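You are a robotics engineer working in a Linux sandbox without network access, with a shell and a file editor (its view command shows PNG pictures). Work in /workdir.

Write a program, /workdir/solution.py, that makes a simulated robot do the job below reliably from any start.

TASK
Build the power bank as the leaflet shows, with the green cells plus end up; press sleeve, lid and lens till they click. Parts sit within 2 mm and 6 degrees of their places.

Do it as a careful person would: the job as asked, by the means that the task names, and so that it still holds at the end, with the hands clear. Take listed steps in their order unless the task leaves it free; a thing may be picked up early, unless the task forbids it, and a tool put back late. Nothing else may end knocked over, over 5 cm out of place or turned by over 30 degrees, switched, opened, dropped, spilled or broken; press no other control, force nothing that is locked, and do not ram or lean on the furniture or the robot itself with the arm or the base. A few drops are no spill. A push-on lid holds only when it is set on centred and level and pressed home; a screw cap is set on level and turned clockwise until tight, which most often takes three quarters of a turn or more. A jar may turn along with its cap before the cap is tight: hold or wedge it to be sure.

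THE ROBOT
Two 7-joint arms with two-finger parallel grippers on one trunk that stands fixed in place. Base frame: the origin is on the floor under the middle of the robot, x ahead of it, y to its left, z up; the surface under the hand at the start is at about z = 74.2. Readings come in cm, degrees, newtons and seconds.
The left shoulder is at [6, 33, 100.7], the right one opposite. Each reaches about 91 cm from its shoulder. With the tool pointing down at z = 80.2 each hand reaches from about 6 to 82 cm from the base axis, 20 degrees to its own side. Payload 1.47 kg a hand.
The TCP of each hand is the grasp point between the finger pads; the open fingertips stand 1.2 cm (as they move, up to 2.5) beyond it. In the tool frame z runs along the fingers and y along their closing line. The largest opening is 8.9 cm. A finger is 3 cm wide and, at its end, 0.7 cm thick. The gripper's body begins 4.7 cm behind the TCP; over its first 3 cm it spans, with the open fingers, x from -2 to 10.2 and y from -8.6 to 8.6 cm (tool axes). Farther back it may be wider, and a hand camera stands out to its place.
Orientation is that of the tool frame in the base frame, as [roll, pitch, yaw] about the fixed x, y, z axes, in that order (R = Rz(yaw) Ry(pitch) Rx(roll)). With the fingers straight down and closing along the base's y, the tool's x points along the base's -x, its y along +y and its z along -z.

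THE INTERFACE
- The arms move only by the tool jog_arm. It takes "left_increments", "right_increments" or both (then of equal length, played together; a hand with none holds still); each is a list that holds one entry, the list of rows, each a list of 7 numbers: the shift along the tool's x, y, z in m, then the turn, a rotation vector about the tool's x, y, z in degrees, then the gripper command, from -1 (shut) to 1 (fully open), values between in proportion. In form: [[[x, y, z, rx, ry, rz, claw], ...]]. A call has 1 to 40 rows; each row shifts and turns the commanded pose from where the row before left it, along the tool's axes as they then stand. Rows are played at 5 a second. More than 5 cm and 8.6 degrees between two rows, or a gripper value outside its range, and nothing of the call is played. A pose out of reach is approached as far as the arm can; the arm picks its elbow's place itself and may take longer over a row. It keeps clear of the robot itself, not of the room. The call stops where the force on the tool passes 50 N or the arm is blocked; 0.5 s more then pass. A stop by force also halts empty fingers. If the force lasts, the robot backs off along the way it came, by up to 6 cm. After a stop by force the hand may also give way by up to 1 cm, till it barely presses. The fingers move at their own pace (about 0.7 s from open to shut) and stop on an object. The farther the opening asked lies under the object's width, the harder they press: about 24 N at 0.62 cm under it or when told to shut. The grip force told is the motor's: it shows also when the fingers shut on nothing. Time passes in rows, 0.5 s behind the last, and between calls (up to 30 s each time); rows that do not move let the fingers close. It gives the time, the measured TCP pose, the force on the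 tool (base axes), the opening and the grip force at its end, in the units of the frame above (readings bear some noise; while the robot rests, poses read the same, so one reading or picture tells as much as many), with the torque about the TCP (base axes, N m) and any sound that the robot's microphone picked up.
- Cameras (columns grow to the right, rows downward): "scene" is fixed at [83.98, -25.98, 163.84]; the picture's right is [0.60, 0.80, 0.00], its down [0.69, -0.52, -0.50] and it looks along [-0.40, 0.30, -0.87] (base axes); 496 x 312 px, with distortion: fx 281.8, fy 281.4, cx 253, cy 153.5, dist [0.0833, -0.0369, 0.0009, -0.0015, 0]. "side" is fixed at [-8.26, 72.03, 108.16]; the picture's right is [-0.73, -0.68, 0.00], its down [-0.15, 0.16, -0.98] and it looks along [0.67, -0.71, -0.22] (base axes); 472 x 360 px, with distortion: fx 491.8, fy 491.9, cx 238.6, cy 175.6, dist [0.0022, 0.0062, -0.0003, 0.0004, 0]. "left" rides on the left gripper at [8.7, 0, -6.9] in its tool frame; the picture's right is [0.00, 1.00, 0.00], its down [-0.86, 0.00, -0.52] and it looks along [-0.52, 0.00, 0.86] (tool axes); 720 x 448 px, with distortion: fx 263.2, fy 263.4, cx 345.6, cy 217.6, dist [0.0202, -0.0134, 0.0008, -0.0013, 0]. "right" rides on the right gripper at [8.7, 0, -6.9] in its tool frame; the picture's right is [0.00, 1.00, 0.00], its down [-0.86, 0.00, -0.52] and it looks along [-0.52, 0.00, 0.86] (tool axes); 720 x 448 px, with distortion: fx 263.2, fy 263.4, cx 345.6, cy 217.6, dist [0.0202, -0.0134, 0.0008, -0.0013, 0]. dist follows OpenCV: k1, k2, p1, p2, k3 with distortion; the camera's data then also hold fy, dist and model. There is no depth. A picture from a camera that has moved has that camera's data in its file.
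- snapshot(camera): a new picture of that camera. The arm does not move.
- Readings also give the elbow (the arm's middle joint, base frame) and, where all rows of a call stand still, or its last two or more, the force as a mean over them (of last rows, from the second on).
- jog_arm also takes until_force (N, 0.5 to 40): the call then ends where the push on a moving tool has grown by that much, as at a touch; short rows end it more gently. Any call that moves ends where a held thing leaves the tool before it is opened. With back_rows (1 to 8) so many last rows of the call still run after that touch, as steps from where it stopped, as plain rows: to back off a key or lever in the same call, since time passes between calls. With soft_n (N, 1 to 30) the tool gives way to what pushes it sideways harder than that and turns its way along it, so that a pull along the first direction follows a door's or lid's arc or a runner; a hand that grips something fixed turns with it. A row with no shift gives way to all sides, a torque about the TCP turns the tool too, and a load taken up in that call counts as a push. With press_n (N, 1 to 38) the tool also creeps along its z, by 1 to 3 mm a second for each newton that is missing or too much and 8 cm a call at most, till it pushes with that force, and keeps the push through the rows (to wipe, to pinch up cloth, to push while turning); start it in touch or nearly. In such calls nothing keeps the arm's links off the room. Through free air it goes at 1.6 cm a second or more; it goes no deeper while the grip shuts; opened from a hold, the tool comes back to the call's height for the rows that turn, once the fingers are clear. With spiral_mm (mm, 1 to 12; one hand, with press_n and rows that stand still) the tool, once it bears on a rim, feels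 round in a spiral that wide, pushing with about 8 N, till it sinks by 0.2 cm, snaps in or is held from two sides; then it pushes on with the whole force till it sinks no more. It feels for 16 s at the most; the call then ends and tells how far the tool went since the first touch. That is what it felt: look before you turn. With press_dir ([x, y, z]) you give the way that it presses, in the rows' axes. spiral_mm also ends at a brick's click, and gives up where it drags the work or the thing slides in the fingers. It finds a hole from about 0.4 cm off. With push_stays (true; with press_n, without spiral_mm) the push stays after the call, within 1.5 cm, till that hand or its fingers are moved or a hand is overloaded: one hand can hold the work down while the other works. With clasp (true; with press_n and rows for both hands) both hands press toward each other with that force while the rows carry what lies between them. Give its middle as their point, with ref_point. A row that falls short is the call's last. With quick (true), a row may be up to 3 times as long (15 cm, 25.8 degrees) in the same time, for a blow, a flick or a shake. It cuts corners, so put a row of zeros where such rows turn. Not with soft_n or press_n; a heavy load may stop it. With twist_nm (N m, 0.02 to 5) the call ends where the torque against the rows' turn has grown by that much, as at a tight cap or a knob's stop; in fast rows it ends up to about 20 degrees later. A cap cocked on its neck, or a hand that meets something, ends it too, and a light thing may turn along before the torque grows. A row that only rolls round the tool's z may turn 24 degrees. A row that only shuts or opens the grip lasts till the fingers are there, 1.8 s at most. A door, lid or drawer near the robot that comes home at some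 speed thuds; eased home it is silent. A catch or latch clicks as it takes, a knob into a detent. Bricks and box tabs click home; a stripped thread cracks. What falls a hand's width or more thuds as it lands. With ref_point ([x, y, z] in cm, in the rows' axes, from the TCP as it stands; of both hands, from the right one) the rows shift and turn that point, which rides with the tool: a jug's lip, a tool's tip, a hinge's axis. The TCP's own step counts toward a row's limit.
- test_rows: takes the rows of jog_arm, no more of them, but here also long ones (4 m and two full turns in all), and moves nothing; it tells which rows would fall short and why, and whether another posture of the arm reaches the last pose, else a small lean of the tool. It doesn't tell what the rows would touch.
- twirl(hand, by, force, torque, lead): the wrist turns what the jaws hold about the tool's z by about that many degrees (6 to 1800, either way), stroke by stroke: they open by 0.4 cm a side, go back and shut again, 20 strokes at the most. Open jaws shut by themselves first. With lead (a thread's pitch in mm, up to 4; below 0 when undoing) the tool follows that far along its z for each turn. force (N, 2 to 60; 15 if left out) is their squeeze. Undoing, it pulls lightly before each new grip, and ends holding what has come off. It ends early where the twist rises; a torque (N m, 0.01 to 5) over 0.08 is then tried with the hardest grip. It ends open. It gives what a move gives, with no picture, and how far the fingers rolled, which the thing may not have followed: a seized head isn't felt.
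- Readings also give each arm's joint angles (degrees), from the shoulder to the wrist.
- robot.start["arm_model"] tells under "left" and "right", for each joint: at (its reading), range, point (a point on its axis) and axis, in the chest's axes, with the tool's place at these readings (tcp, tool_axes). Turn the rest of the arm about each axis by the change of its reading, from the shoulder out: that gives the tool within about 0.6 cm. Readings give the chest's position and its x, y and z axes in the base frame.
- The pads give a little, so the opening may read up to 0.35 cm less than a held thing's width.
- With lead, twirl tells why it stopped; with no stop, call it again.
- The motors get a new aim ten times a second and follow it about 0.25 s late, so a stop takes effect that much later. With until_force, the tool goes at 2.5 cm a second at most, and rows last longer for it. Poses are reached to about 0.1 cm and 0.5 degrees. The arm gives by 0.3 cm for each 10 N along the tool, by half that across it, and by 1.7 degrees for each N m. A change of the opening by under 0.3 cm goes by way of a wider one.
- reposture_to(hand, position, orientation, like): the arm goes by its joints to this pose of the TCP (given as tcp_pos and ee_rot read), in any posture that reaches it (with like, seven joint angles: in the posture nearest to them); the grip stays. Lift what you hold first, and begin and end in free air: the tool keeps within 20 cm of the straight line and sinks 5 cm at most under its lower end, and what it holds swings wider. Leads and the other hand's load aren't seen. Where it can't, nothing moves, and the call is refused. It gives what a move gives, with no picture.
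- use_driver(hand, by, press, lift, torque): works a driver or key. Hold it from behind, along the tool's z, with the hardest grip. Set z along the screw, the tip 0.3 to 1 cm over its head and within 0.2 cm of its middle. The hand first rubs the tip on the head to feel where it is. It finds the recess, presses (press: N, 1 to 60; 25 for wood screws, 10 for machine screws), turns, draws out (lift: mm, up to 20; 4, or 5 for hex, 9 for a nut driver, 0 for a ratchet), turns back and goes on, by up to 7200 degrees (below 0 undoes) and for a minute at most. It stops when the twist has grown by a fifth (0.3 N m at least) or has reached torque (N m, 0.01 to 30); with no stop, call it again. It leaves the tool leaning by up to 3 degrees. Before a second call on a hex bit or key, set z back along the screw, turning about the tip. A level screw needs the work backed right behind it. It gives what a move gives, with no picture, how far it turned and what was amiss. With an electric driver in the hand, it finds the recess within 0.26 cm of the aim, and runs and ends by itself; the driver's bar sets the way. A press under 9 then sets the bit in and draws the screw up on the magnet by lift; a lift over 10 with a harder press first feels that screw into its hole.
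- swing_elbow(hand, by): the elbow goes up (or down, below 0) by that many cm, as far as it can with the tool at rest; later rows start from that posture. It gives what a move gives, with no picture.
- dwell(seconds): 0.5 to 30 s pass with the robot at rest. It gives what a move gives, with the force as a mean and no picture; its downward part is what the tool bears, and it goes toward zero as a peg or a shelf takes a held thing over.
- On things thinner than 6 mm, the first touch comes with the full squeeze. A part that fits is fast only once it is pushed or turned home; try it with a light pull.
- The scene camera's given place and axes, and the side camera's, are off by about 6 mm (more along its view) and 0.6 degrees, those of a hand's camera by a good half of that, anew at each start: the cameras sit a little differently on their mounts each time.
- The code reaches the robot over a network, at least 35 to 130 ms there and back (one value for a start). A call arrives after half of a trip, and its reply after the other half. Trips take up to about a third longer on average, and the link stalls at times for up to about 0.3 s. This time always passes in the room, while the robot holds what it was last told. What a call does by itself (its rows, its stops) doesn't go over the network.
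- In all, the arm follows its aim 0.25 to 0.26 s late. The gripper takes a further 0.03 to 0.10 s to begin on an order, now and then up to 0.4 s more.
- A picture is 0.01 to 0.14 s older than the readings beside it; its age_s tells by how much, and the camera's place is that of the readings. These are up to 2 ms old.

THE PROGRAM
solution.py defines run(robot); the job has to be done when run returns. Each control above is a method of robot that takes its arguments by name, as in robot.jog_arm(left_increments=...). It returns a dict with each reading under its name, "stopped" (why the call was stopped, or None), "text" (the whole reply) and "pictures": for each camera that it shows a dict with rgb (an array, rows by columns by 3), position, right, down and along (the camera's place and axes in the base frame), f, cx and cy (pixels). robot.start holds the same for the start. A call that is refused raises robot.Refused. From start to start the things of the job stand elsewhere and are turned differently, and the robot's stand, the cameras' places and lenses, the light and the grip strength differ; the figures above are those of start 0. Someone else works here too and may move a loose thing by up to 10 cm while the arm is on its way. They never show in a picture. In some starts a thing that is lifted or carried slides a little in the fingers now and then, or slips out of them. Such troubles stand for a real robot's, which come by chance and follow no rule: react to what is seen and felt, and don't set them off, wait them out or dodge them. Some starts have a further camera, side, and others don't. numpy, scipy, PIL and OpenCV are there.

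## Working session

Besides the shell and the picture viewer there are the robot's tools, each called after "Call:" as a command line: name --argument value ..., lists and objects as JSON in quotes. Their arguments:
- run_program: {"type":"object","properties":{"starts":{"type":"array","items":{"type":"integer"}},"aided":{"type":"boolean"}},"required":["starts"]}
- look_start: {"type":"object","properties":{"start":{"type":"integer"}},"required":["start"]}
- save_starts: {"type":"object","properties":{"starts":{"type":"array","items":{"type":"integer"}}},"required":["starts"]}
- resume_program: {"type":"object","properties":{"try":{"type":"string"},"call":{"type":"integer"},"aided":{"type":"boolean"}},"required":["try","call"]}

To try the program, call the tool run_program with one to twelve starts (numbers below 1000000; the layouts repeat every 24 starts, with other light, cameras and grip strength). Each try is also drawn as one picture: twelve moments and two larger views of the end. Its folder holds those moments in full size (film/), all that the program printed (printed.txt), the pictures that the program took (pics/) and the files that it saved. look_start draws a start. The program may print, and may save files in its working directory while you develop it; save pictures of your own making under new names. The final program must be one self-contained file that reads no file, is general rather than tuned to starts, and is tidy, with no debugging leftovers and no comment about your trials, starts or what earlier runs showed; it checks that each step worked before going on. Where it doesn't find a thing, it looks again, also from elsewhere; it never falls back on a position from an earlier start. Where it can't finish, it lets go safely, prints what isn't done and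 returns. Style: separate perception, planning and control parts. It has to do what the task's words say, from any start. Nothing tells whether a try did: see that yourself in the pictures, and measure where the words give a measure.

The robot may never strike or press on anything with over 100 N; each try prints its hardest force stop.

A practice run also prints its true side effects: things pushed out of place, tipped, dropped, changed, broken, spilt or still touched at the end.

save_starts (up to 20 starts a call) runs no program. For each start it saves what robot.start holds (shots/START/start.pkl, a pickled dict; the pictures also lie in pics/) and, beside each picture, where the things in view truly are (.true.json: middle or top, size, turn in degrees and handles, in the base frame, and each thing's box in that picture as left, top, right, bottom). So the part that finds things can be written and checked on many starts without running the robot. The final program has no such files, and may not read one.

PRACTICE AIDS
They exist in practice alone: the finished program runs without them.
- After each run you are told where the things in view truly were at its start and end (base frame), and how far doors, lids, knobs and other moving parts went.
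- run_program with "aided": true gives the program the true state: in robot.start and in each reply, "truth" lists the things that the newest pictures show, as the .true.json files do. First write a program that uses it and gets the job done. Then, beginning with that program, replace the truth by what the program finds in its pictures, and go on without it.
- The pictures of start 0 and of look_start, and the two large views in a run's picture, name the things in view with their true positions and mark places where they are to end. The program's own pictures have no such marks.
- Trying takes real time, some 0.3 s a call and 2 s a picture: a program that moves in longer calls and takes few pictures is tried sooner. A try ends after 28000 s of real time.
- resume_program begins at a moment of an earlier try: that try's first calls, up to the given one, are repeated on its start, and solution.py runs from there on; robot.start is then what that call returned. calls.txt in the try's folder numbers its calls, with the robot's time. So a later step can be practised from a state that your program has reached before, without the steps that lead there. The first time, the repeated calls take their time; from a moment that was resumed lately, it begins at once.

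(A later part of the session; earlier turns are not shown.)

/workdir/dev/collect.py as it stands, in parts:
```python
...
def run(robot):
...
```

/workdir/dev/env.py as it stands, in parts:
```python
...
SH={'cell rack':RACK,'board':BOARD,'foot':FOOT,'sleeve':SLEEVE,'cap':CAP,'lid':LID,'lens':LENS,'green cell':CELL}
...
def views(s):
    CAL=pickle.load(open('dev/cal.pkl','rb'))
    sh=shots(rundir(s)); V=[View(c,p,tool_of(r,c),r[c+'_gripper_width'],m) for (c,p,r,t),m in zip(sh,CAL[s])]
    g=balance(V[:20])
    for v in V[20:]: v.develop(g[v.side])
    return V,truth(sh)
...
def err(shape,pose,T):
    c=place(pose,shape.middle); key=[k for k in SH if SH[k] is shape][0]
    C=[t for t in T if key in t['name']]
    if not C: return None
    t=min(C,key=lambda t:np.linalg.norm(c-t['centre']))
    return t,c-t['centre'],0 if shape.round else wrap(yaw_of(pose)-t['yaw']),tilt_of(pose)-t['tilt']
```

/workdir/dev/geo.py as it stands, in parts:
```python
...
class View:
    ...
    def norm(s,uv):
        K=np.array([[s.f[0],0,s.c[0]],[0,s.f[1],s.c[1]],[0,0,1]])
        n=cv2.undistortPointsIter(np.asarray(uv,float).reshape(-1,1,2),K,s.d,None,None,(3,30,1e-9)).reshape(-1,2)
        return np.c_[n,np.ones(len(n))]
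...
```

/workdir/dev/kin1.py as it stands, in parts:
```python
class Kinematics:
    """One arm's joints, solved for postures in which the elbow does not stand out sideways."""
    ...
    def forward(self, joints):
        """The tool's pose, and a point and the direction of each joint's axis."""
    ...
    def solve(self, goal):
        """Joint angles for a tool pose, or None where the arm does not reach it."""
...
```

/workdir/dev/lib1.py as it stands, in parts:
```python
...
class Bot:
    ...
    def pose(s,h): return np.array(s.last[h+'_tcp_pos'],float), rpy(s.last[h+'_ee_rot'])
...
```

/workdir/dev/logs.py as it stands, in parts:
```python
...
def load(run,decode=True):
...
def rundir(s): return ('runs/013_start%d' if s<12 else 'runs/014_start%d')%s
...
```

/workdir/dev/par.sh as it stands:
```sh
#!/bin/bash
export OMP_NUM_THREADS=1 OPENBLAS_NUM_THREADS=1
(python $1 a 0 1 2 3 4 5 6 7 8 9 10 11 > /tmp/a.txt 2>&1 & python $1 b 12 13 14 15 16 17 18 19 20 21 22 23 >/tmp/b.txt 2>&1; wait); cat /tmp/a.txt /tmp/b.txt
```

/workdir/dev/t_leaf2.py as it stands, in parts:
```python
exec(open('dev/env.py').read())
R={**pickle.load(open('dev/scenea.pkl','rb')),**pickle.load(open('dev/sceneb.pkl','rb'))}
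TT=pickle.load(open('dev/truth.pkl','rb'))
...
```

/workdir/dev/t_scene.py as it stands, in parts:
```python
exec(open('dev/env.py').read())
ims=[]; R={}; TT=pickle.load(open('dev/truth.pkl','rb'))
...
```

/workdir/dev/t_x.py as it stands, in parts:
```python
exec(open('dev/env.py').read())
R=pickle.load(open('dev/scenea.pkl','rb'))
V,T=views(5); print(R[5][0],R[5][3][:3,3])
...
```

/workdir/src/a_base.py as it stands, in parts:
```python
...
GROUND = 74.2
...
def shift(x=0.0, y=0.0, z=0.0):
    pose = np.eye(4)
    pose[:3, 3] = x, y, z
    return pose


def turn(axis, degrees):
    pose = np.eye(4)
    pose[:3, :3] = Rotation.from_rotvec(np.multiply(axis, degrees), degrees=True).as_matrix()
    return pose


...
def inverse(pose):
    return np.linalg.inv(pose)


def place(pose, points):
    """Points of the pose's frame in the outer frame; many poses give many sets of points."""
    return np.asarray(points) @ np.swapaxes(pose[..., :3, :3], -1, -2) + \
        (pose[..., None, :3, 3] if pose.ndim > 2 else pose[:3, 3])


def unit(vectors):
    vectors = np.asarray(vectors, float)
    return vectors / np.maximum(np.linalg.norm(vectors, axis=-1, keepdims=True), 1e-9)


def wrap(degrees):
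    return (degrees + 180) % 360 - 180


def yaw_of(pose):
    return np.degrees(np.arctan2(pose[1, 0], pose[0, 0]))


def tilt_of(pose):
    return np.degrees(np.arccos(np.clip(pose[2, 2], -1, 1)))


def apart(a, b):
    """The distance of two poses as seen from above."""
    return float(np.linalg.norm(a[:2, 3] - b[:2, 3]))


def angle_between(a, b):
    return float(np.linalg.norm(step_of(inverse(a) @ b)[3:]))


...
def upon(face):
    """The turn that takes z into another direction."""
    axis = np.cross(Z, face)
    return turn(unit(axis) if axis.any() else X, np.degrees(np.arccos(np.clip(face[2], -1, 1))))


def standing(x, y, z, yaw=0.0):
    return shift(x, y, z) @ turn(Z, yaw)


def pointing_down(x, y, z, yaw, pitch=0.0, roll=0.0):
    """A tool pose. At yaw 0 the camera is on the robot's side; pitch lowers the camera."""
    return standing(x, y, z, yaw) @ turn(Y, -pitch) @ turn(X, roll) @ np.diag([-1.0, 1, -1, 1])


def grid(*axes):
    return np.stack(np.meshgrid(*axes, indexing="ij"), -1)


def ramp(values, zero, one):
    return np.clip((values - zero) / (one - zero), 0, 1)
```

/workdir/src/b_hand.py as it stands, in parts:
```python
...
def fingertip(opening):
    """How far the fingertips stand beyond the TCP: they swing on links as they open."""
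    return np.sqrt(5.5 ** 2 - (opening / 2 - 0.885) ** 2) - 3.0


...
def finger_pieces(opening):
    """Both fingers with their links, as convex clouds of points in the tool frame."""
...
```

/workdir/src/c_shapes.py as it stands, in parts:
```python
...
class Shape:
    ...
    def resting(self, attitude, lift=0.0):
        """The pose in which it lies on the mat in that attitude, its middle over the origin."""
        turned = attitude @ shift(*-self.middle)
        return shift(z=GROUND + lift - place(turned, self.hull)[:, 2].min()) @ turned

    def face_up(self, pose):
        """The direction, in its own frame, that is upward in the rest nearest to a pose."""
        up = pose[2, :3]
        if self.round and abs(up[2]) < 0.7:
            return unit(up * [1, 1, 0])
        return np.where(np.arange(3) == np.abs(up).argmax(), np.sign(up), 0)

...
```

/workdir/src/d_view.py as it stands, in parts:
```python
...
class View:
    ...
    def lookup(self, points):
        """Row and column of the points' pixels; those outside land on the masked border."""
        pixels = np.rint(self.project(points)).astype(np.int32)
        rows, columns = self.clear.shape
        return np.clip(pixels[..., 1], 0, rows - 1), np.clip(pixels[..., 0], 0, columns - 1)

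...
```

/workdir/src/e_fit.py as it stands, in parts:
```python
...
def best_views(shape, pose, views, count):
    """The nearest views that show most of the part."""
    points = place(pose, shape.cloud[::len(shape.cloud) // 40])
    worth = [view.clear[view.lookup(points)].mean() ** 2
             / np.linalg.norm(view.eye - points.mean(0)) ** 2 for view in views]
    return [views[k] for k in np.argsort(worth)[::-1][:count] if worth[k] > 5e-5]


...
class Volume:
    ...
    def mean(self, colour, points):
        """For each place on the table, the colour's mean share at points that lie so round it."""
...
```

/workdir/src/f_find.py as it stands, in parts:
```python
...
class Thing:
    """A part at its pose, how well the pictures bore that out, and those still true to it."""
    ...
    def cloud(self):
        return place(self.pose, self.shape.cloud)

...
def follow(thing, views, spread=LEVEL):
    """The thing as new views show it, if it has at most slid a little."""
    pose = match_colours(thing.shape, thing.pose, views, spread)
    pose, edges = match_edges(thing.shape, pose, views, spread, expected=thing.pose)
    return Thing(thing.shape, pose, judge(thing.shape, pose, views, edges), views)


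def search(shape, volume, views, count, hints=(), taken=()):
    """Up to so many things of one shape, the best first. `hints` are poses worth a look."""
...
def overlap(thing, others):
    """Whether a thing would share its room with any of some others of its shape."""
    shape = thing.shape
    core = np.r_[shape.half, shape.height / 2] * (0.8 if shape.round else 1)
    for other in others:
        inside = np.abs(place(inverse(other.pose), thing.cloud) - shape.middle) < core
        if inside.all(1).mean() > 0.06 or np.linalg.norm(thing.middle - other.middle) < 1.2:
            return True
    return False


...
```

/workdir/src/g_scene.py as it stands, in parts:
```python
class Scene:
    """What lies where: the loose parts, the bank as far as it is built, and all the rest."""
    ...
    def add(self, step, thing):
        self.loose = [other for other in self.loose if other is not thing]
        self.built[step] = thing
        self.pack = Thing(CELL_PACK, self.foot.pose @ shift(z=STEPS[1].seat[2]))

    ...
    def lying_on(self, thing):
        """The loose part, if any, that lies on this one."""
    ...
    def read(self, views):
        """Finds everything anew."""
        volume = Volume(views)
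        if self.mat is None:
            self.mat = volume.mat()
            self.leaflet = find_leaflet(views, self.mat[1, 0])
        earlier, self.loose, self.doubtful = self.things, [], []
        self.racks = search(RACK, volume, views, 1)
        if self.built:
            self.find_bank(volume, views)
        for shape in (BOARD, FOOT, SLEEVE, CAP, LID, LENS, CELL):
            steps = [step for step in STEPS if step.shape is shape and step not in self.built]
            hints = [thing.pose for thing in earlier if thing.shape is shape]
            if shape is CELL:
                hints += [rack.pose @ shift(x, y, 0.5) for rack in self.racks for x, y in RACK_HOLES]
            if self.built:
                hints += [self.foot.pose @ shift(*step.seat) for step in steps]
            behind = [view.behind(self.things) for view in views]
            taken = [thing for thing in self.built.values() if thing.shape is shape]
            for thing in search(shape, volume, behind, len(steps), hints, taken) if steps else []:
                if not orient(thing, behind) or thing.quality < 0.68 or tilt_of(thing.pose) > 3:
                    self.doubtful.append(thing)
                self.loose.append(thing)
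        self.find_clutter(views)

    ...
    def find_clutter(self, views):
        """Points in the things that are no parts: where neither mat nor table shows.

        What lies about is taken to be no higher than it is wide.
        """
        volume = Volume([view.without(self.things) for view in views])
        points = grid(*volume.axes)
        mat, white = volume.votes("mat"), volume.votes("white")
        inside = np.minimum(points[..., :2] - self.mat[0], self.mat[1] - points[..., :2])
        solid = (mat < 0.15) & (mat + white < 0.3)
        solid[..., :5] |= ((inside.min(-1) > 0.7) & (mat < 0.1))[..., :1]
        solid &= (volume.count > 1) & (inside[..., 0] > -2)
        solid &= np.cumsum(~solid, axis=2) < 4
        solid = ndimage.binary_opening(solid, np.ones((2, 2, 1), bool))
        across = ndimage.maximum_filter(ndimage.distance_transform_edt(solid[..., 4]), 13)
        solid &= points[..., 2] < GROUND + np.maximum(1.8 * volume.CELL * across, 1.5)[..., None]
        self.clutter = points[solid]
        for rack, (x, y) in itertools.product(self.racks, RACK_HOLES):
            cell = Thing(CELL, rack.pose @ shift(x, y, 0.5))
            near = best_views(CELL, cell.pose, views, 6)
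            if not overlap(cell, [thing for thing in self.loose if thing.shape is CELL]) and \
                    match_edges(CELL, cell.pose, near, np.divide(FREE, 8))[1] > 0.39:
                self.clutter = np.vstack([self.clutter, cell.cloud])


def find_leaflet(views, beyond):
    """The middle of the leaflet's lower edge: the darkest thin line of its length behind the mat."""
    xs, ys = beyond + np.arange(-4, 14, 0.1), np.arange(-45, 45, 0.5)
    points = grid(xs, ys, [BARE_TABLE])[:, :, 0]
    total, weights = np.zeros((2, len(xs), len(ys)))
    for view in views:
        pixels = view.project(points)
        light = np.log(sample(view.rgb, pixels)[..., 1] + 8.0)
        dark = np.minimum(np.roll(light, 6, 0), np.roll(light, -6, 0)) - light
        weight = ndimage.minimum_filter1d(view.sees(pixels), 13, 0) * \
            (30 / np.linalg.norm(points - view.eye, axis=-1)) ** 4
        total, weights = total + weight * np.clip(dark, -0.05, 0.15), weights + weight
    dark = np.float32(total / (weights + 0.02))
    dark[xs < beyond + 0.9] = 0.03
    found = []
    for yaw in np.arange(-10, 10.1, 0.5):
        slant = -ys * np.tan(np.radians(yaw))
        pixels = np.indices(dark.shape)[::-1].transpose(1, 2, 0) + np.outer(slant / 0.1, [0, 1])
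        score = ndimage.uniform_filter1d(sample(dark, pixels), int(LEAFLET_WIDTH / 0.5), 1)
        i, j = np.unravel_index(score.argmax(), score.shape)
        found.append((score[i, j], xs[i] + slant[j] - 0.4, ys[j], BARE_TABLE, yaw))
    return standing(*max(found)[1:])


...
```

View /workdir/dev/x.png

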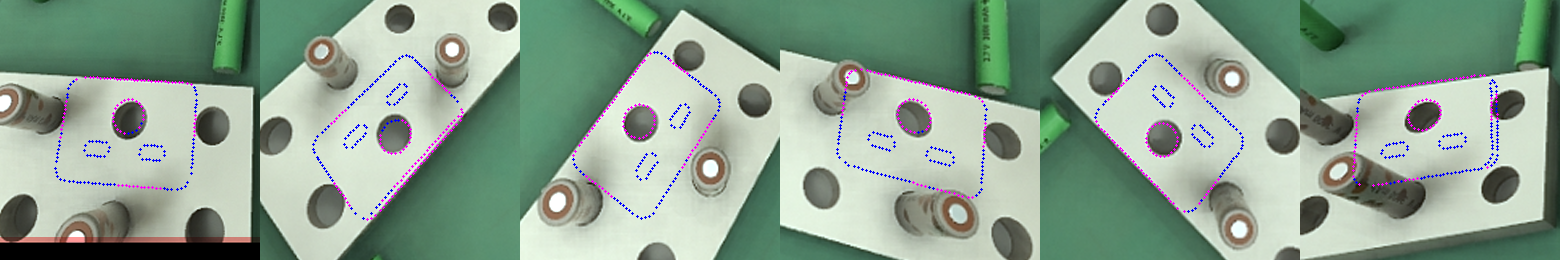

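```bash
cd /workdir; python - <<'E'
def sub(f,a,b,c=1):
    s=open(f).read(); assert a in s,(f,a); open(f,'w').write(s.replace(a,b,c))
sub('src/f_find.py','''    """Whether a thing would share its room with any of some others of its shape."""
    shape = thing.shape
    core = np.r_[shape.half, shape.height / 2] * (0.8 if shape.round else 1)
    for other in others:
''','''    """Whether a thing would share its room with any of some others."""
    for other in others:
        shape = other.shape
        core = np.r_[shape.half, shape.height / 2] * (0.8 if shape.round else 1)
''')
sub('src/g_scene.py','''            taken = [thing for thing in self.built.values() if thing.shape is shape]
''','''            taken = [thing for thing in self.built.values() if thing.shape is shape]
            taken += self.racks * (shape is not CELL)
''')
sub('src/g_scene.py','''        self.racks = search(RACK, volume, views, 1)
''','''        self.racks = [follow(replace(rack, pose=standing(*rack.pose[:2, 3], GROUND, yaw_of(rack.pose))),
                             rack.views) for rack in search(RACK, volume, views, 1)]
''')
E
cat > dev/t_hole.py <<'E'
exec(open('dev/env.py').read())
R={**pickle.load(open('dev/scenea.pkl','rb')),**pickle.load(open('dev/sceneb.pkl','rb'))}
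BY={s.name:s for s in SH.values()}
for s in map(int,sys.argv[2:]):
    V,T=views(s); mat,cl,th,_=R[s]; th=[Thing(BY[n],p,q) for n,p,q in th]; rack=th[0]
    rack=follow(replace(rack,pose=standing(*rack.pose[:2,3],GROUND,yaw_of(rack.pose))),best_views(RACK,rack.pose,V[:20],6))
    o=[]
    for x,y in RACK_HOLES:
        c=Thing(CELL,rack.pose@shift(x,y,0.5)); near=best_views(CELL,c.pose,V[:20],6)
        ring=place(c.pose,CELL.height*Z+0.55*np.array([X,Y,-X,-Y,unit(X+Y),unit(X-Y),unit(-X+Y),-unit(X+Y)]))
        vals=np.array([v.rates[v.lookup(ring)][...,7:9].sum(-1) for v in near])
        tt=[t['name'][0] for t in T if 'cell' in t['name'] and 'rack' not in t['name'] and np.linalg.norm(c.middle-t['centre'])<0.8]
        o.append((tt[0] if tt else '.')+'%d'%(vals.mean()))
    print(s,' '.join(o),'%.2f'%rack.quality,err(RACK,rack.pose,T)[1],flush=True)
E
dev/par.sh dev/t_hole.py
```

```text
0 .0 .0 .0 r82 r79 .0 .0 .0 0.87 [ 0.01 -0.02  0.05]
1 .0 .0 .0 r88 r99 .0 .0 .0 0.91 [0.02 0.   0.06]
2 .0 .0 .0 r73 r94 g0 .0 .0 0.84 [ 0.07 -0.01  0.07]
3 .0 .0 .0 r85 r77 .0 .0 .0 0.89 [0.   0.01 0.09]
4 .0 .0 .0 r76 r72 .0 .0 .0 0.88 [ 0.01 -0.01  0.07]
5 .0 .0 .0 r98 r99 .0 .0 .0 0.91 [0.01 0.04 0.02]
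6 .0 .0 g0 r48 r39 .0 .0 .0 0.86 [ 0.06 -0.07  0.06]
7 .0 .0 .0 r92 r94 g0 .0 .0 0.88 [0.03 0.   0.11]
8 .0 .0 .0 r83 r75 .0 .0 .0 0.90 [ 0.   -0.01  0.07]
9 .0 .0 .0 r83 r93 .0 .0 .0 0.89 [ 0.02 -0.01  0.06]
10 .0 .0 .0 r79 r73 .0 .0 .0 0.89 [-0.01 -0.03  0.07]
11 .0 .0 g0 r70 r85 .0 .0 .0 0.87 [ 0.   -0.01  0.09]
12 .0 .0 .0 r64 r50 .0 .0 .0 0.86 [-0.   -0.02  0.09]
13 .0 .0 g0 r93 r88 g0 .0 .0 0.86 [ 0.01 -0.04  0.03]
14 .0 .0 .0 r87 r85 g0 .0 .0 0.89 [0.03 0.02 0.08]
15 .0 .0 .0 r95 r92 .0 .0 .0 0.90 [ 0.04 -0.04  0.01]
16 .0 .0 .0 r84 r78 .0 .0 .0 0.89 [ 0.04 -0.04  0.07]
17 .0 .0 .0 r78 r87 .0 .0 .0 0.88 [0.05 0.01 0.06]
18 .0 .0 .0 r87 r95 .0 .0 .0 0.85 [0.02 0.03 0.08]
19 .0 .0 g0 r97 r95 .0 .0 .0 0.86 [0.02 0.03 0.04]
20 .0 .0 .0 r98 r98 .0 .0 .0 0.92 [ 0.06 -0.01  0.07]
21 .0 .0 .0 r95 r93 g0 .0 .0 0.88 [-0.03 -0.    0.1 ]
22 .0 .0 .0 r90 r93 .0 .0 .0 0.89 [ 0.03 -0.03  0.09]
23 .0 .0 .0 r98 r99 .0 .0 .0 0.90 [0.   0.   0.06]
```

```bash
cd /workdir; python - <<'E'
s=open('src/g_scene.py').read()
a=s.index('        for rack, (x, y) in itertools.product(self.racks, RACK_HOLES):'); b=s.index('def find_leaflet')
s=s[:a]+'''        for rack, (x, y) in itertools.product(self.racks, RACK_HOLES):
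            cell = Thing(CELL, rack.pose @ shift(x, y, 0.5))
            if rusty(cell, views):
                self.clutter = np.vstack([self.clutter, place(cell.pose, CELL.skin)])


def rusty(cell, views):
    """Whether the brown ring on a rusty cell's top shows where this cell would end."""
    ring = place(cell.pose, CELL.height * Z + 0.55 * np.array([X, Y, -X, -Y]))
    brown = [COLOURS.index("yellow"), COLOURS.index("orange")]
    rates = [view.rates[view.lookup(ring)][:, brown].sum(1)
             for view in best_views(CELL, cell.pose, views, 6)]
    return not rates or np.mean(rates) > 8


'''+s[b:]
open('src/g_scene.py','w').write(s)
E
cat > src/h_plan.py <<'E'


# ======================================================================================
# Planning
# ======================================================================================

SIDES = {"right": -1, "left": 1}
PARKS = {"right": pointing_down(38, -24, 104, -30), "left": pointing_down(38, 40, 104, 30)}
SWEEP = [(38, -4, -20, 15), (46, -2, -130, -15), (58, -4, -230, -20), (64, -6, -310, 0),
         (46, -18, -270, -15), (52, -22, -200, -15), (62, -20, -140, 0), (64, -26, -20, 0),
         (50, -26, -80, -10), (37, -21, -25, 0)]
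SURVEY = [("right", pointing_down(x, y, 96, yaw, pitch)) for x, y, yaw, pitch in SWEEP] + \
    [("left", pointing_down(x, 7 - y, 96, -yaw, pitch)) for x, y, yaw, pitch in SWEEP]
GRIP_LEVELS = {FOOT: 1.9, CELL: 5.2, CAP: 0.15, BOARD: 0.75, SLEEVE: 4.8, LID: 0.35, LENS: 0.7}
PITCHES = (0, 12, -12, 25, -25, 35, -35, 45, -45, 55, -55)
BUILDING_SITE = np.array([50.0, 0.0])
FACING_ROBOT = -90
E
sed -n '1,200p' dev/kin1.py | sed '1s/^$/\n/' >> src/h_plan.py
python - <<'E'
s=open('/workdir/src/h_plan.py').read().rstrip('\n')+'\n'
s+='''

@functools.lru_cache(maxsize=200)
def finger_points(*openings):
    return np.vstack([piece for opening in openings for piece in finger_pieces(opening)])


class Room:
    """The heights of all that stands on the table, and how far a hand keeps clear of it."""

    CELL, CORNERS = 0.125, np.array([(15, -80), (115, 80)])
    MARGINS = (0.125, 0.25, 0.375, 0.5, 0.75, 1.0, 1.5)
    BODY = np.vstack([PALM, HAND_BACK])

    def __init__(self, scene, without=()):
        xs, ys = (np.arange(low, high, self.CELL) for low, high in self.CORNERS.T)
        heights = np.zeros((len(xs), len(ys)), np.float32)
        np.maximum.at(heights, self.index(scene.clutter), scene.clutter[:, 2])
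        heights = cv2.dilate(heights, np.ones((3, 3), np.uint8))
        for thing in scene.things:
            if thing not in without:
                skin = place(thing.pose, thing.shape.skin)
                np.maximum.at(heights, self.index(skin), skin[:, 2])
        self.cruise = np.clip(heights.max(), GROUND + 7.8, GROUND + 11) + 3
        behind, along, _ = np.moveaxis(place(inverse(scene.leaflet), grid(xs, ys, [0.0])), -1, 0)
        slope = np.clip(behind * np.tan(np.radians(LEAFLET_LEAN)) + 1, 0, LEAFLET_HEIGHT)
        leaflet = (behind > 0) & (np.abs(along) < LEAFLET_WIDTH / 2 + 1)
        heights = np.maximum(heights, np.float32(leaflet * (GROUND + slope))[..., 0])
        self.wall = scene.mat[0, 1] - 22
        heights[:, ys > WORKSPACE[1, 1]] = WORKSPACE[1, 2]
        heights[:, ys < self.wall] = 2 * GROUND
        self.layers = np.stack([
            cv2.dilate(heights, cv2.getStructuringElement(
                cv2.MORPH_ELLIPSE, (2 * round(margin / self.CELL) + 1,) * 2)) + margin / 2
            for margin in self.MARGINS], -1)
        self.space = cv2.distanceTransform(np.uint8(heights == 0), cv2.DIST_L2, 5) * self.CELL

    def index(self, points):
        inside = np.clip(points[..., :2], self.CORNERS[0], self.CORNERS[1] - self.CELL)
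        return tuple(np.moveaxis(np.rint((inside - self.CORNERS[0]) / self.CELL).astype(int), -1, 0))

    def clearance(self, points):
        return (0, *self.MARGINS)[(self.layers[self.index(points)] <= points[:, 2:]).all(0).sum()]

    def crowding(self, tool, fingers):
        """A cost for the hand's nearness to things, on its way down to a pose; infinite at touch."""
        fingers, body = place(tool, fingers), place(tool, self.BODY)
        if tool[2, 2] > -0.4 or fingers[:, 2].min() < GROUND - 0.1 or body[:, 2].min() < GROUND + 1.2:
            return np.inf
        gap = min(self.clearance(fingers), self.clearance(body) - 0.5, 1)
        return 10 * (1 - gap) ** 3 if gap > 0 else np.inf

    def raised(self, tool, points):
        """The tool pose lifted till the hand, and these points in its frame, pass over all things."""
        lowest = place(tool, np.vstack([points, self.BODY]))[:, 2].min()
        return shift(z=max(self.cruise - lowest, 0)) @ tool


@dataclass(frozen=True, eq=False)
class Grasp:
    """A way to hold a part: the tool's pose in the part's frame, and the fingers' openings.

    Only a `square` grasp, straight from the part's top, is fit for building it in.
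    """
    tool: np.ndarray
    width: float
    opening: float
    square: bool
    cost: float

    @property
    def fingers(self):
        return finger_points(round(self.width, 1), round(self.opening, 1))

    def load(self, shape):
        """The fingers and the part between them, as points in the tool frame."""
        return np.vstack([self.fingers, place(inverse(self.tool), shape.cloud[::5])])


def grasps(thing):
    """The ways in which a part can be held as it lies, regardless of what is around it."""
    shape, face = thing.shape, thing.shape.face_up(thing.pose)
    spins = range(0, 360, 15 if shape.round else 90)
    sides = [(np.eye(4), spins, PITCHES if face[2] > 0.9 else (0,))]
    if face[2] < 0.9 and shape.round:
        along = np.eye(4)
        along[:3, :3] = np.transpose([Z, np.cross(face, Z), face])
        sides += [(along, (0, 180), PITCHES)] * (abs(face[2]) < 0.9)
    if face[2] < -0.9 or face[2] < 0.9 and not shape.round:
        sides.append((upon(face), spins, PITCHES))
    for side, spins, pitches in sides:
        for spin in spins:
            yield from grasps_across(shape, side @ turn(Z, spin), pitches)


def grasps_across(shape, frame, pitches):
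    """Grasps from the top of a frame that close along its y."""
    points = place(inverse(frame), shape.cloud if shape.round else shape.skin)
    bottom, top = points[:, 2].min(), points[:, 2].max()
    upright = frame[2, 2] > 0.9
    level = GRIP_LEVELS[shape] if upright else max(bottom + 0.3, top - 3.2)
    gripped = points[points[:, 2] > level + 0.2, :2]
    (x, y), width = (gripped.max(0) + gripped.min(0)) / 2, np.ptp(gripped[:, 1])
    if shape.round:
        x, y = 0 if upright else x + frame[2, 0] * (shape.height / 2 - 1.7) * (shape is CELL), 0
        width = 2 * shape.half[0]
    for pitch, (play, cost) in itertools.product(pitches, [(1.3, 0), (0.7, 2)]):
        opening = min(width + play + 0.03 * (width - 3) * (play > 1), WIDE)
        if shape is BOARD and width < 1:
            opening = 1.6
        corner = max(level - 1, 0.15) if upright and pitch else level
        tool = frame @ pointing_down(x - 0.6 * np.sign(pitch), y, corner, 0, pitch) @ \\
            shift(-PAD * np.sign(pitch), 0, -fingertip(width))
        wide = width > 2 * shape.half.min() + 0.3 or shape is BOARD and width > 1
        if opening > width + 0.6:
            yield Grasp(tool, width, opening, upright and not pitch,
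                        cost + 2 * wide + abs(pitch) / 15)


@dataclass
class Move:
    """Which arm takes which part, how, and to which pose: into the bank, if it has a step."""
    cost: float
    side: str
    thing: Thing
    grasp: Grasp
    goal: np.ndarray
    step: Step = None


class Planner:
    """Chooses grasps, places and ways. It shuns tool poses at which something went wrong."""

    def __init__(self, scene, arms):
        self.scene, self.arms, self.shunned = scene, arms, []

    def strain(self, side, room, *tools):
        """A cost for the postures that some tool poses ask of an arm; infinite out of its reach."""
        cost = 0.0
        for tool in tools:
            joints = self.arms[side].solve(tool)
            if joints is None or SIDES[side] * tool[1, 3] < -18:
                return np.inf
            _, points, axes = self.arms[side].forward(joints)
            if points[3, 1] - 13.5 * abs(axes[3, 1]) < room.wall + 1:
                return np.inf
            spare = np.minimum(joints - self.arms[side].limits[:, 0],
                               self.arms[side].limits[:, 1] - joints)
            cost = max(cost, 3 * ramp(spare.min(), 15, 0) + 0.15 * max(-SIDES[side] * tool[1, 3], 0))
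        return cost + 15 * sum(side == other and apart(tools[0], pose) < 3
                               and angle_between(tools[0], pose) < 20 for other, pose in self.shunned)

    def picks(self, thing, room, wanted):
        """Cost, arm and grasp of the wanted ways to take a part; the most promising come first."""
        options = []
        for grasp in filter(wanted, grasps(thing)):
            tool = thing.pose @ grasp.tool
            options.append((grasp.cost + room.crowding(tool, grasp.fingers) + 2 * (1 + tool[2, 2]),
                            grasp, tool))
        for cost, grasp, tool in sorted(options, key=lambda option: option[0]):
            for side in SIDES if cost < np.inf else ():
                strain = self.strain(side, room, tool, room.raised(tool, grasp.load(thing.shape)))
                if strain < np.inf:
                    yield cost + strain, side, grasp

    def effort(self, side, shape, grasp, goal, room):
        """The cost of bringing a held part down to a pose."""
        tool = goal @ grasp.tool
        cost = room.crowding(tool, grasp.fingers)
        if cost < np.inf:
            cost += self.strain(side, room, tool, room.raised(tool, grasp.load(shape)))
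        return cost

    def direct(self, thing, step):
        """The best move that takes a part straight to its seat, if there is one."""
        around = Room(self.scene, [thing])
        over = Room(self.scene, [thing, *self.scene.built.values()])
        seat, moves = self.scene.seat(step) @ shift(z=step.drop), []
        for cost, side, grasp in itertools.islice(
                self.picks(thing, around, lambda grasp: grasp.square), 14):
            spins = [0, 180] if step.shape is CAP else [0]
            if step.shape.round:
                spins = FACING_ROBOT - yaw_of(grasp.tool) + np.array([0, 25, -25, 50, -50, 90, -90])
            for rank, spin in enumerate(spins):
                goal = seat @ turn(Z, spin)
                effort = self.effort(side, step.shape, grasp, goal, over)
                moves.append(Move(cost + effort + 0.3 * rank, side, thing, grasp, goal, step))
                if effort < 0.5:
                    break
        return cheapest(moves)

    def sites(self, room, near, space):
        """Free places on the mat near a point, the best first; so much space round them is ample."""
        points = grid(*(np.arange(low + 5, high - 4) for low, high in self.scene.mat.T))
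        reach = np.hypot(points[..., 0] - 6, np.abs(points[..., 1] - near[1]) + 33 - abs(near[1]))
        free = room.space[room.index(points)]
        worth = np.minimum(free, space) - 0.15 * np.linalg.norm(points - near, axis=-1) - \\
            0.5 * np.maximum(reach - 65, 0)
        peaks = (worth == ndimage.maximum_filter(worth, 5)) & (free > space / 2)
        return points[peaks][np.argsort(-worth[peaks])[:6]]

    def placings(self, side, shape, grasp, rest, room, near, yaws):
        """Cost and pose of ways to set a held part down in a rest, at the first site that has any."""
        for site in self.sites(room, near, shape.half[0] + 6):
            goals = [standing(*site, 0, yaw) @ rest for yaw in yaws]
            costs = [self.effort(side, shape, grasp, goal, room) + 0.01 * abs(yaw - yaws[0])
                     for goal, yaw in zip(goals, yaws)]
            for k in np.argsort(costs):
                if costs[k] < 6 and room.clearance(place(goals[k], shape.cloud)) > 1:
                    yield costs[k], goals[k]

    def aside(self, thing, upright, then=lambda moved: True, near=None, yaws=range(-180, 180, 30)):
        """A move that sets a part down on the mat, upright or as it lay, fit for what comes then."""
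        shape, room = thing.shape, Room(self.scene, [thing])
        rest = shape.resting(UPRIGHT if upright else inverse(upon(shape.face_up(thing.pose))))
        picks = self.picks(thing, room, lambda grasp: (rest @ grasp.tool)[2, 2] < -0.5)
        picks = sorted(itertools.islice(picks, 24), key=lambda pick: pick[0] + 4 * (
            rest @ pick[2].tool)[2, 2])
        for cost, side, grasp in picks[:8]:
            where = BUILDING_SITE + [0, 12 * SIDES[side]] if near is None else near
            placings = self.placings(side, shape, grasp, rest, room, where, list(yaws))
            for effort, goal in itertools.islice(placings, 4 if upright else 12):
                before, thing.pose = thing.pose, goal
                good, thing.pose = then(thing), before
                if good:
                    return Move(cost + effort, side, thing, grasp, goal)
        return None

    def towards(self, thing, step, depth):
        """The first of the moves that build a part in, setting it down so many times between."""
        if depth == 0:
            return self.direct(thing, step)
        return self.aside(thing, depth == 1 or tilt_of(thing.pose) < 30,
                          lambda moved: self.towards(moved, step, depth - 1))

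    def advance(self, step):
        """The next move on the way to a step, or None if there is none."""
        things = [thing for thing in self.scene.loose if thing.shape is step.shape]
        free = [thing for thing in things if not self.scene.lying_on(thing)]
        for depth in range(3):
            move = cheapest([self.towards(thing, step, depth) for thing in free])
            if move and move.cost > 9 and depth == 0:
                move = cheapest([move, self.aside(move.thing, True, lambda moved: (
                    cheapest([self.direct(moved, step)], move.cost - 6)))])
            if move:
                return move
        hindrances = [(apart(thing.pose, other.pose), other) for thing in things
                      for other in self.scene.loose if other is not thing]
        for distance, other in sorted(hindrances, key=lambda pair: pair[0]):
            move = self.aside(other, True) if distance < 10 else None
            if move:
                return move
        return None

    def to_site(self, foot):
        """A move that stands the foot where both arms can work, facing the robot."""
        yaws = FACING_ROBOT + np.array([0, 15, -15, 30, -30])
        return self.aside(foot, True, near=BUILDING_SITE, yaws=yaws) or self.aside(foot, True)

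    def viewpoints(self, point, yaws):
        """Arms and tool poses for close looks at a point, one for each yaw that can be had."""
        room, fingers = Room(self.scene), finger_points(WIDE)
        for yaw in yaws:
            options = []
            for side, pitch, stray in itertools.product(SIDES, (10, -10, 30), (0, 25, -25)):
                tool = shift(*point) @ pointing_down(0, 0, 0, yaw + stray, pitch) @ shift(2, 0, -13)
                tool = room.raised(tool, fingers)
                options.append((abs(pitch - 10) / 20 + abs(stray) / 15 + room.crowding(tool, fingers)
                                + 0.1 * max(-SIDES[side] * point[1], 0), side, tool))
            for cost, side, tool in sorted(options, key=lambda option: option[0]):
                if cost < 8 and self.strain(side, room, tool) < 5:
                    yield side, tool
                    break

    def route(self, side, start, goal, room, points):
        """The postures by which an arm gets to a tool pose; none if that is out of its reach.

        The arm goes by its joints; where the straight way passes too near something, it is
        lifted from the shoulder halfway.
        """
        arm, end = self.arms[side], self.arms[side].solve(goal)
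        if end is None or room is None:
            return [end] * (end is not None)
        points, ways = np.vstack([points, Room.BODY])[::3], []
        for lift in (0, 7, 14, 21):
            middle = (start + end) / 2 - lift * np.eye(7)[1]
            path = np.r_[np.linspace(start, middle, 9)[2:], np.linspace(middle, end, 9)[1:-2]]
            ways.append((min(room.clearance(place(arm.forward(joints)[0], points) - Z / 2)
                             for joints in path), -lift, [middle, end][lift == 0:]))
            if ways[-1][0] > 1:
                break
        return max(ways, key=lambda way: way[:2])[2]


def cheapest(moves, limit=np.inf):
    return min((move for move in moves if move and move.cost < limit),
               key=lambda move: move.cost, default=None)
'''
open('/workdir/src/h_plan.py','w').write(s)
E
cat > dev/t_plan.py <<'E'
exec(open('dev/env.py').read())
R={**pickle.load(open('dev/scenea.pkl','rb')),**pickle.load(open('dev/sceneb.pkl','rb'))}
BY={s.name:s for s in SH.values()}
def desc(T): return '(%.0f,%.0f y%.0f t%.0f)'%(T[0,3],T[1,3],wrap(yaw_of(T)+180),180-tilt_of(T))
for s in map(int,sys.argv[2:]):
    with open(rundir(s)+'/log.pkl','rb') as f: st=pickle.load(f)[2]
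    chest=shift(*st['chest position']); chest[:3,:3]=np.transpose(st['chest axes'])
    S=Scene(); S.mat,S.clutter,th,S.leaflet=R[s]; th=[Thing(BY[n],p,q) for n,p,q in th]; S.racks,S.loose=th[:1],th[1:]
    P=Planner(S,{h:Kinematics(st['arm_model'][h],chest) for h in SIDES}); t0=time.time(); o=[]; worst=0; vias=0
    J={h:P.arms[h].solve(PARKS[h]) for h in SIDES}
    for step in STEPS:
        for n in range(6):
            t1=time.time()
            m=P.to_site([t for t in S.loose if t.shape is FOOT][0]) if step.shape is FOOT else P.advance(step)
            worst=max(worst,time.time()-t1)
            if m is None: o.append('NONE '+step.shape.name); break
            a,b=m.thing.pose@m.grasp.tool,m.goal@m.grasp.tool
            if m.step is None or m.cost>2.5: o.append('%s %s%s%s%s c%.1f o%.1f'%(m.thing.shape.name[-5:],m.side[0],desc(a),'>' if m.step else '~',desc(b) if not m.step else '',m.cost,m.grasp.opening))
            room=Room(S,[m.thing])
            for T,pts in ((a,m.grasp.fingers),(b,m.grasp.load(m.thing.shape))):
                w=P.route(m.side,J[m.side],room.raised(T,pts),room,pts); vias+=len(w)>1; J[m.side]=w[-1]
            m.thing.pose=m.goal@shift(z=-m.step.drop if m.step else 0)
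            if m.step or step.shape is FOOT: S.add(step,m.thing); break
        if m is None: break
    print(s,'%.0fs/%.0f v%d'%(time.time()-t0,worst,vias),'; '.join(o),flush=True)
E
timeout 400 dev/par.sh dev/t_scene.py | grep -v '\[\] \[\]'
```

```text
(no output)
```

```bash
cd /workdir; cat /tmp/a.txt /tmp/b.txt; ls -la dev/scene?.pkl; ps aux | grep t_scene | head -3
```

```text
0 79s [] [] doubt ['lens'] leaf [-0.3  0.2]
1 46s [] [] doubt [] leaf [-0.1  0.3]
2 93s [] [] doubt ['green cell'] leaf [-0.2 -0.1]
3 115s [] [] doubt ['green cell'] leaf [-0.1  0.1]
12 81s [] ['board 0.81 [-0.03 -0.11 -0.04] y-0 t-6'] doubt ['board'] leaf [-0.1 -0.1]
13 45s [] [] doubt [] leaf [-0.1  0.4]
14 92s [] [] doubt ['board'] leaf [-0.1  0.4]
15 40s [] [] doubt [] leaf [-0.1  0.1]
16 102s [] [] doubt ['board'] leaf [-0.2  0.5]
-rw-r--r-- 1 agent agent 4306560 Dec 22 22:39 dev/scenea.pkl
-rw-r--r-- 1 agent agent 4285584 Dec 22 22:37 dev/sceneb.pkl
agent     3997  0.0  0.0   4320  2640 ?        S    23:08   0:00 grep t_scene
```

```bash
cd /workdir; cat > dev/t_x.py <<'E'
exec(open('dev/env.py').read())
import cProfile,pstats
V,T=views(1); S=Scene(); t0=time.process_time()
cProfile.run('S.read(V[:20])','/tmp/p'); print(time.process_time()-t0); pstats.Stats('/tmp/p').sort_stats('cumtime').print_stats(22)
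E
OMP_NUM_THREADS=1 OPENBLAS_NUM_THREADS=1 python dev/t_x.py | cut -c1-130; uptime; free -m
```

```text
36.966102080999995
Tue Dec 22 23:09:35 2026    /tmp/p

         3860460 function calls (3860450 primitive calls) in 61.512 seconds

   Ordered by: cumulative time
   List reduced from 338 to 22 due to restriction <22>

   ncalls  tottime  percall  cumtime  percall filename:lineno(function)
        1    0.000    0.000   61.512   61.512 {built-in method builtins.exec}
        1    0.001    0.001   61.512   61.512 <string>:1(<module>)
        1    0.011    0.011   61.511   61.511 <string>:1112(read)
        8    0.035    0.004   44.939    5.617 <string>:937(search)
      314    0.334    0.001   27.127    0.086 <string>:726(match_colours)
     1331    5.847    0.004   21.074    0.016 <string>:702(tally)
    13282    0.731    0.000   20.570    0.002 <string>:511(lookup)
     1017    0.037    0.000   20.498    0.020 <string>:713(likeness)
    17242   16.314    0.001   18.560    0.001 <string>:456(project)
        2    3.491    1.745   13.528    6.764 <string>:822(__init__)
      628    0.175    0.000   10.077    0.016 <string>:692(__init__)
       14    0.007    0.001    8.646    0.618 <string>:919(fit)
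     3232    4.243    0.001    7.117    0.002 <string>:275(template)
       29    0.138    0.005    6.445    0.222 <string>:789(match_edges)
        1    0.147    0.147    6.390    6.390 <string>:1159(find_clutter)
        8    0.559    0.070    5.128    0.641 <string>:858(candidates)
     3465    1.156    0.000    4.428    0.001 <string>:534(shows)
    49695    4.103    0.000    4.395    0.000 <string>:59(place)
      870    0.606    0.001    3.380    0.004 <string>:765(measure)
    63102    0.082    0.000    2.552    0.000 {method 'clip' of 'numpy.ndarray' objects}


 23:09:36 up  4:07,  0 users,  load average: 1.12, 1.39, 0.95
               total        used        free      shared  buff/cache   available
Mem:            3984         334        3465          13         406        3649
Swap:              0           0           0
```

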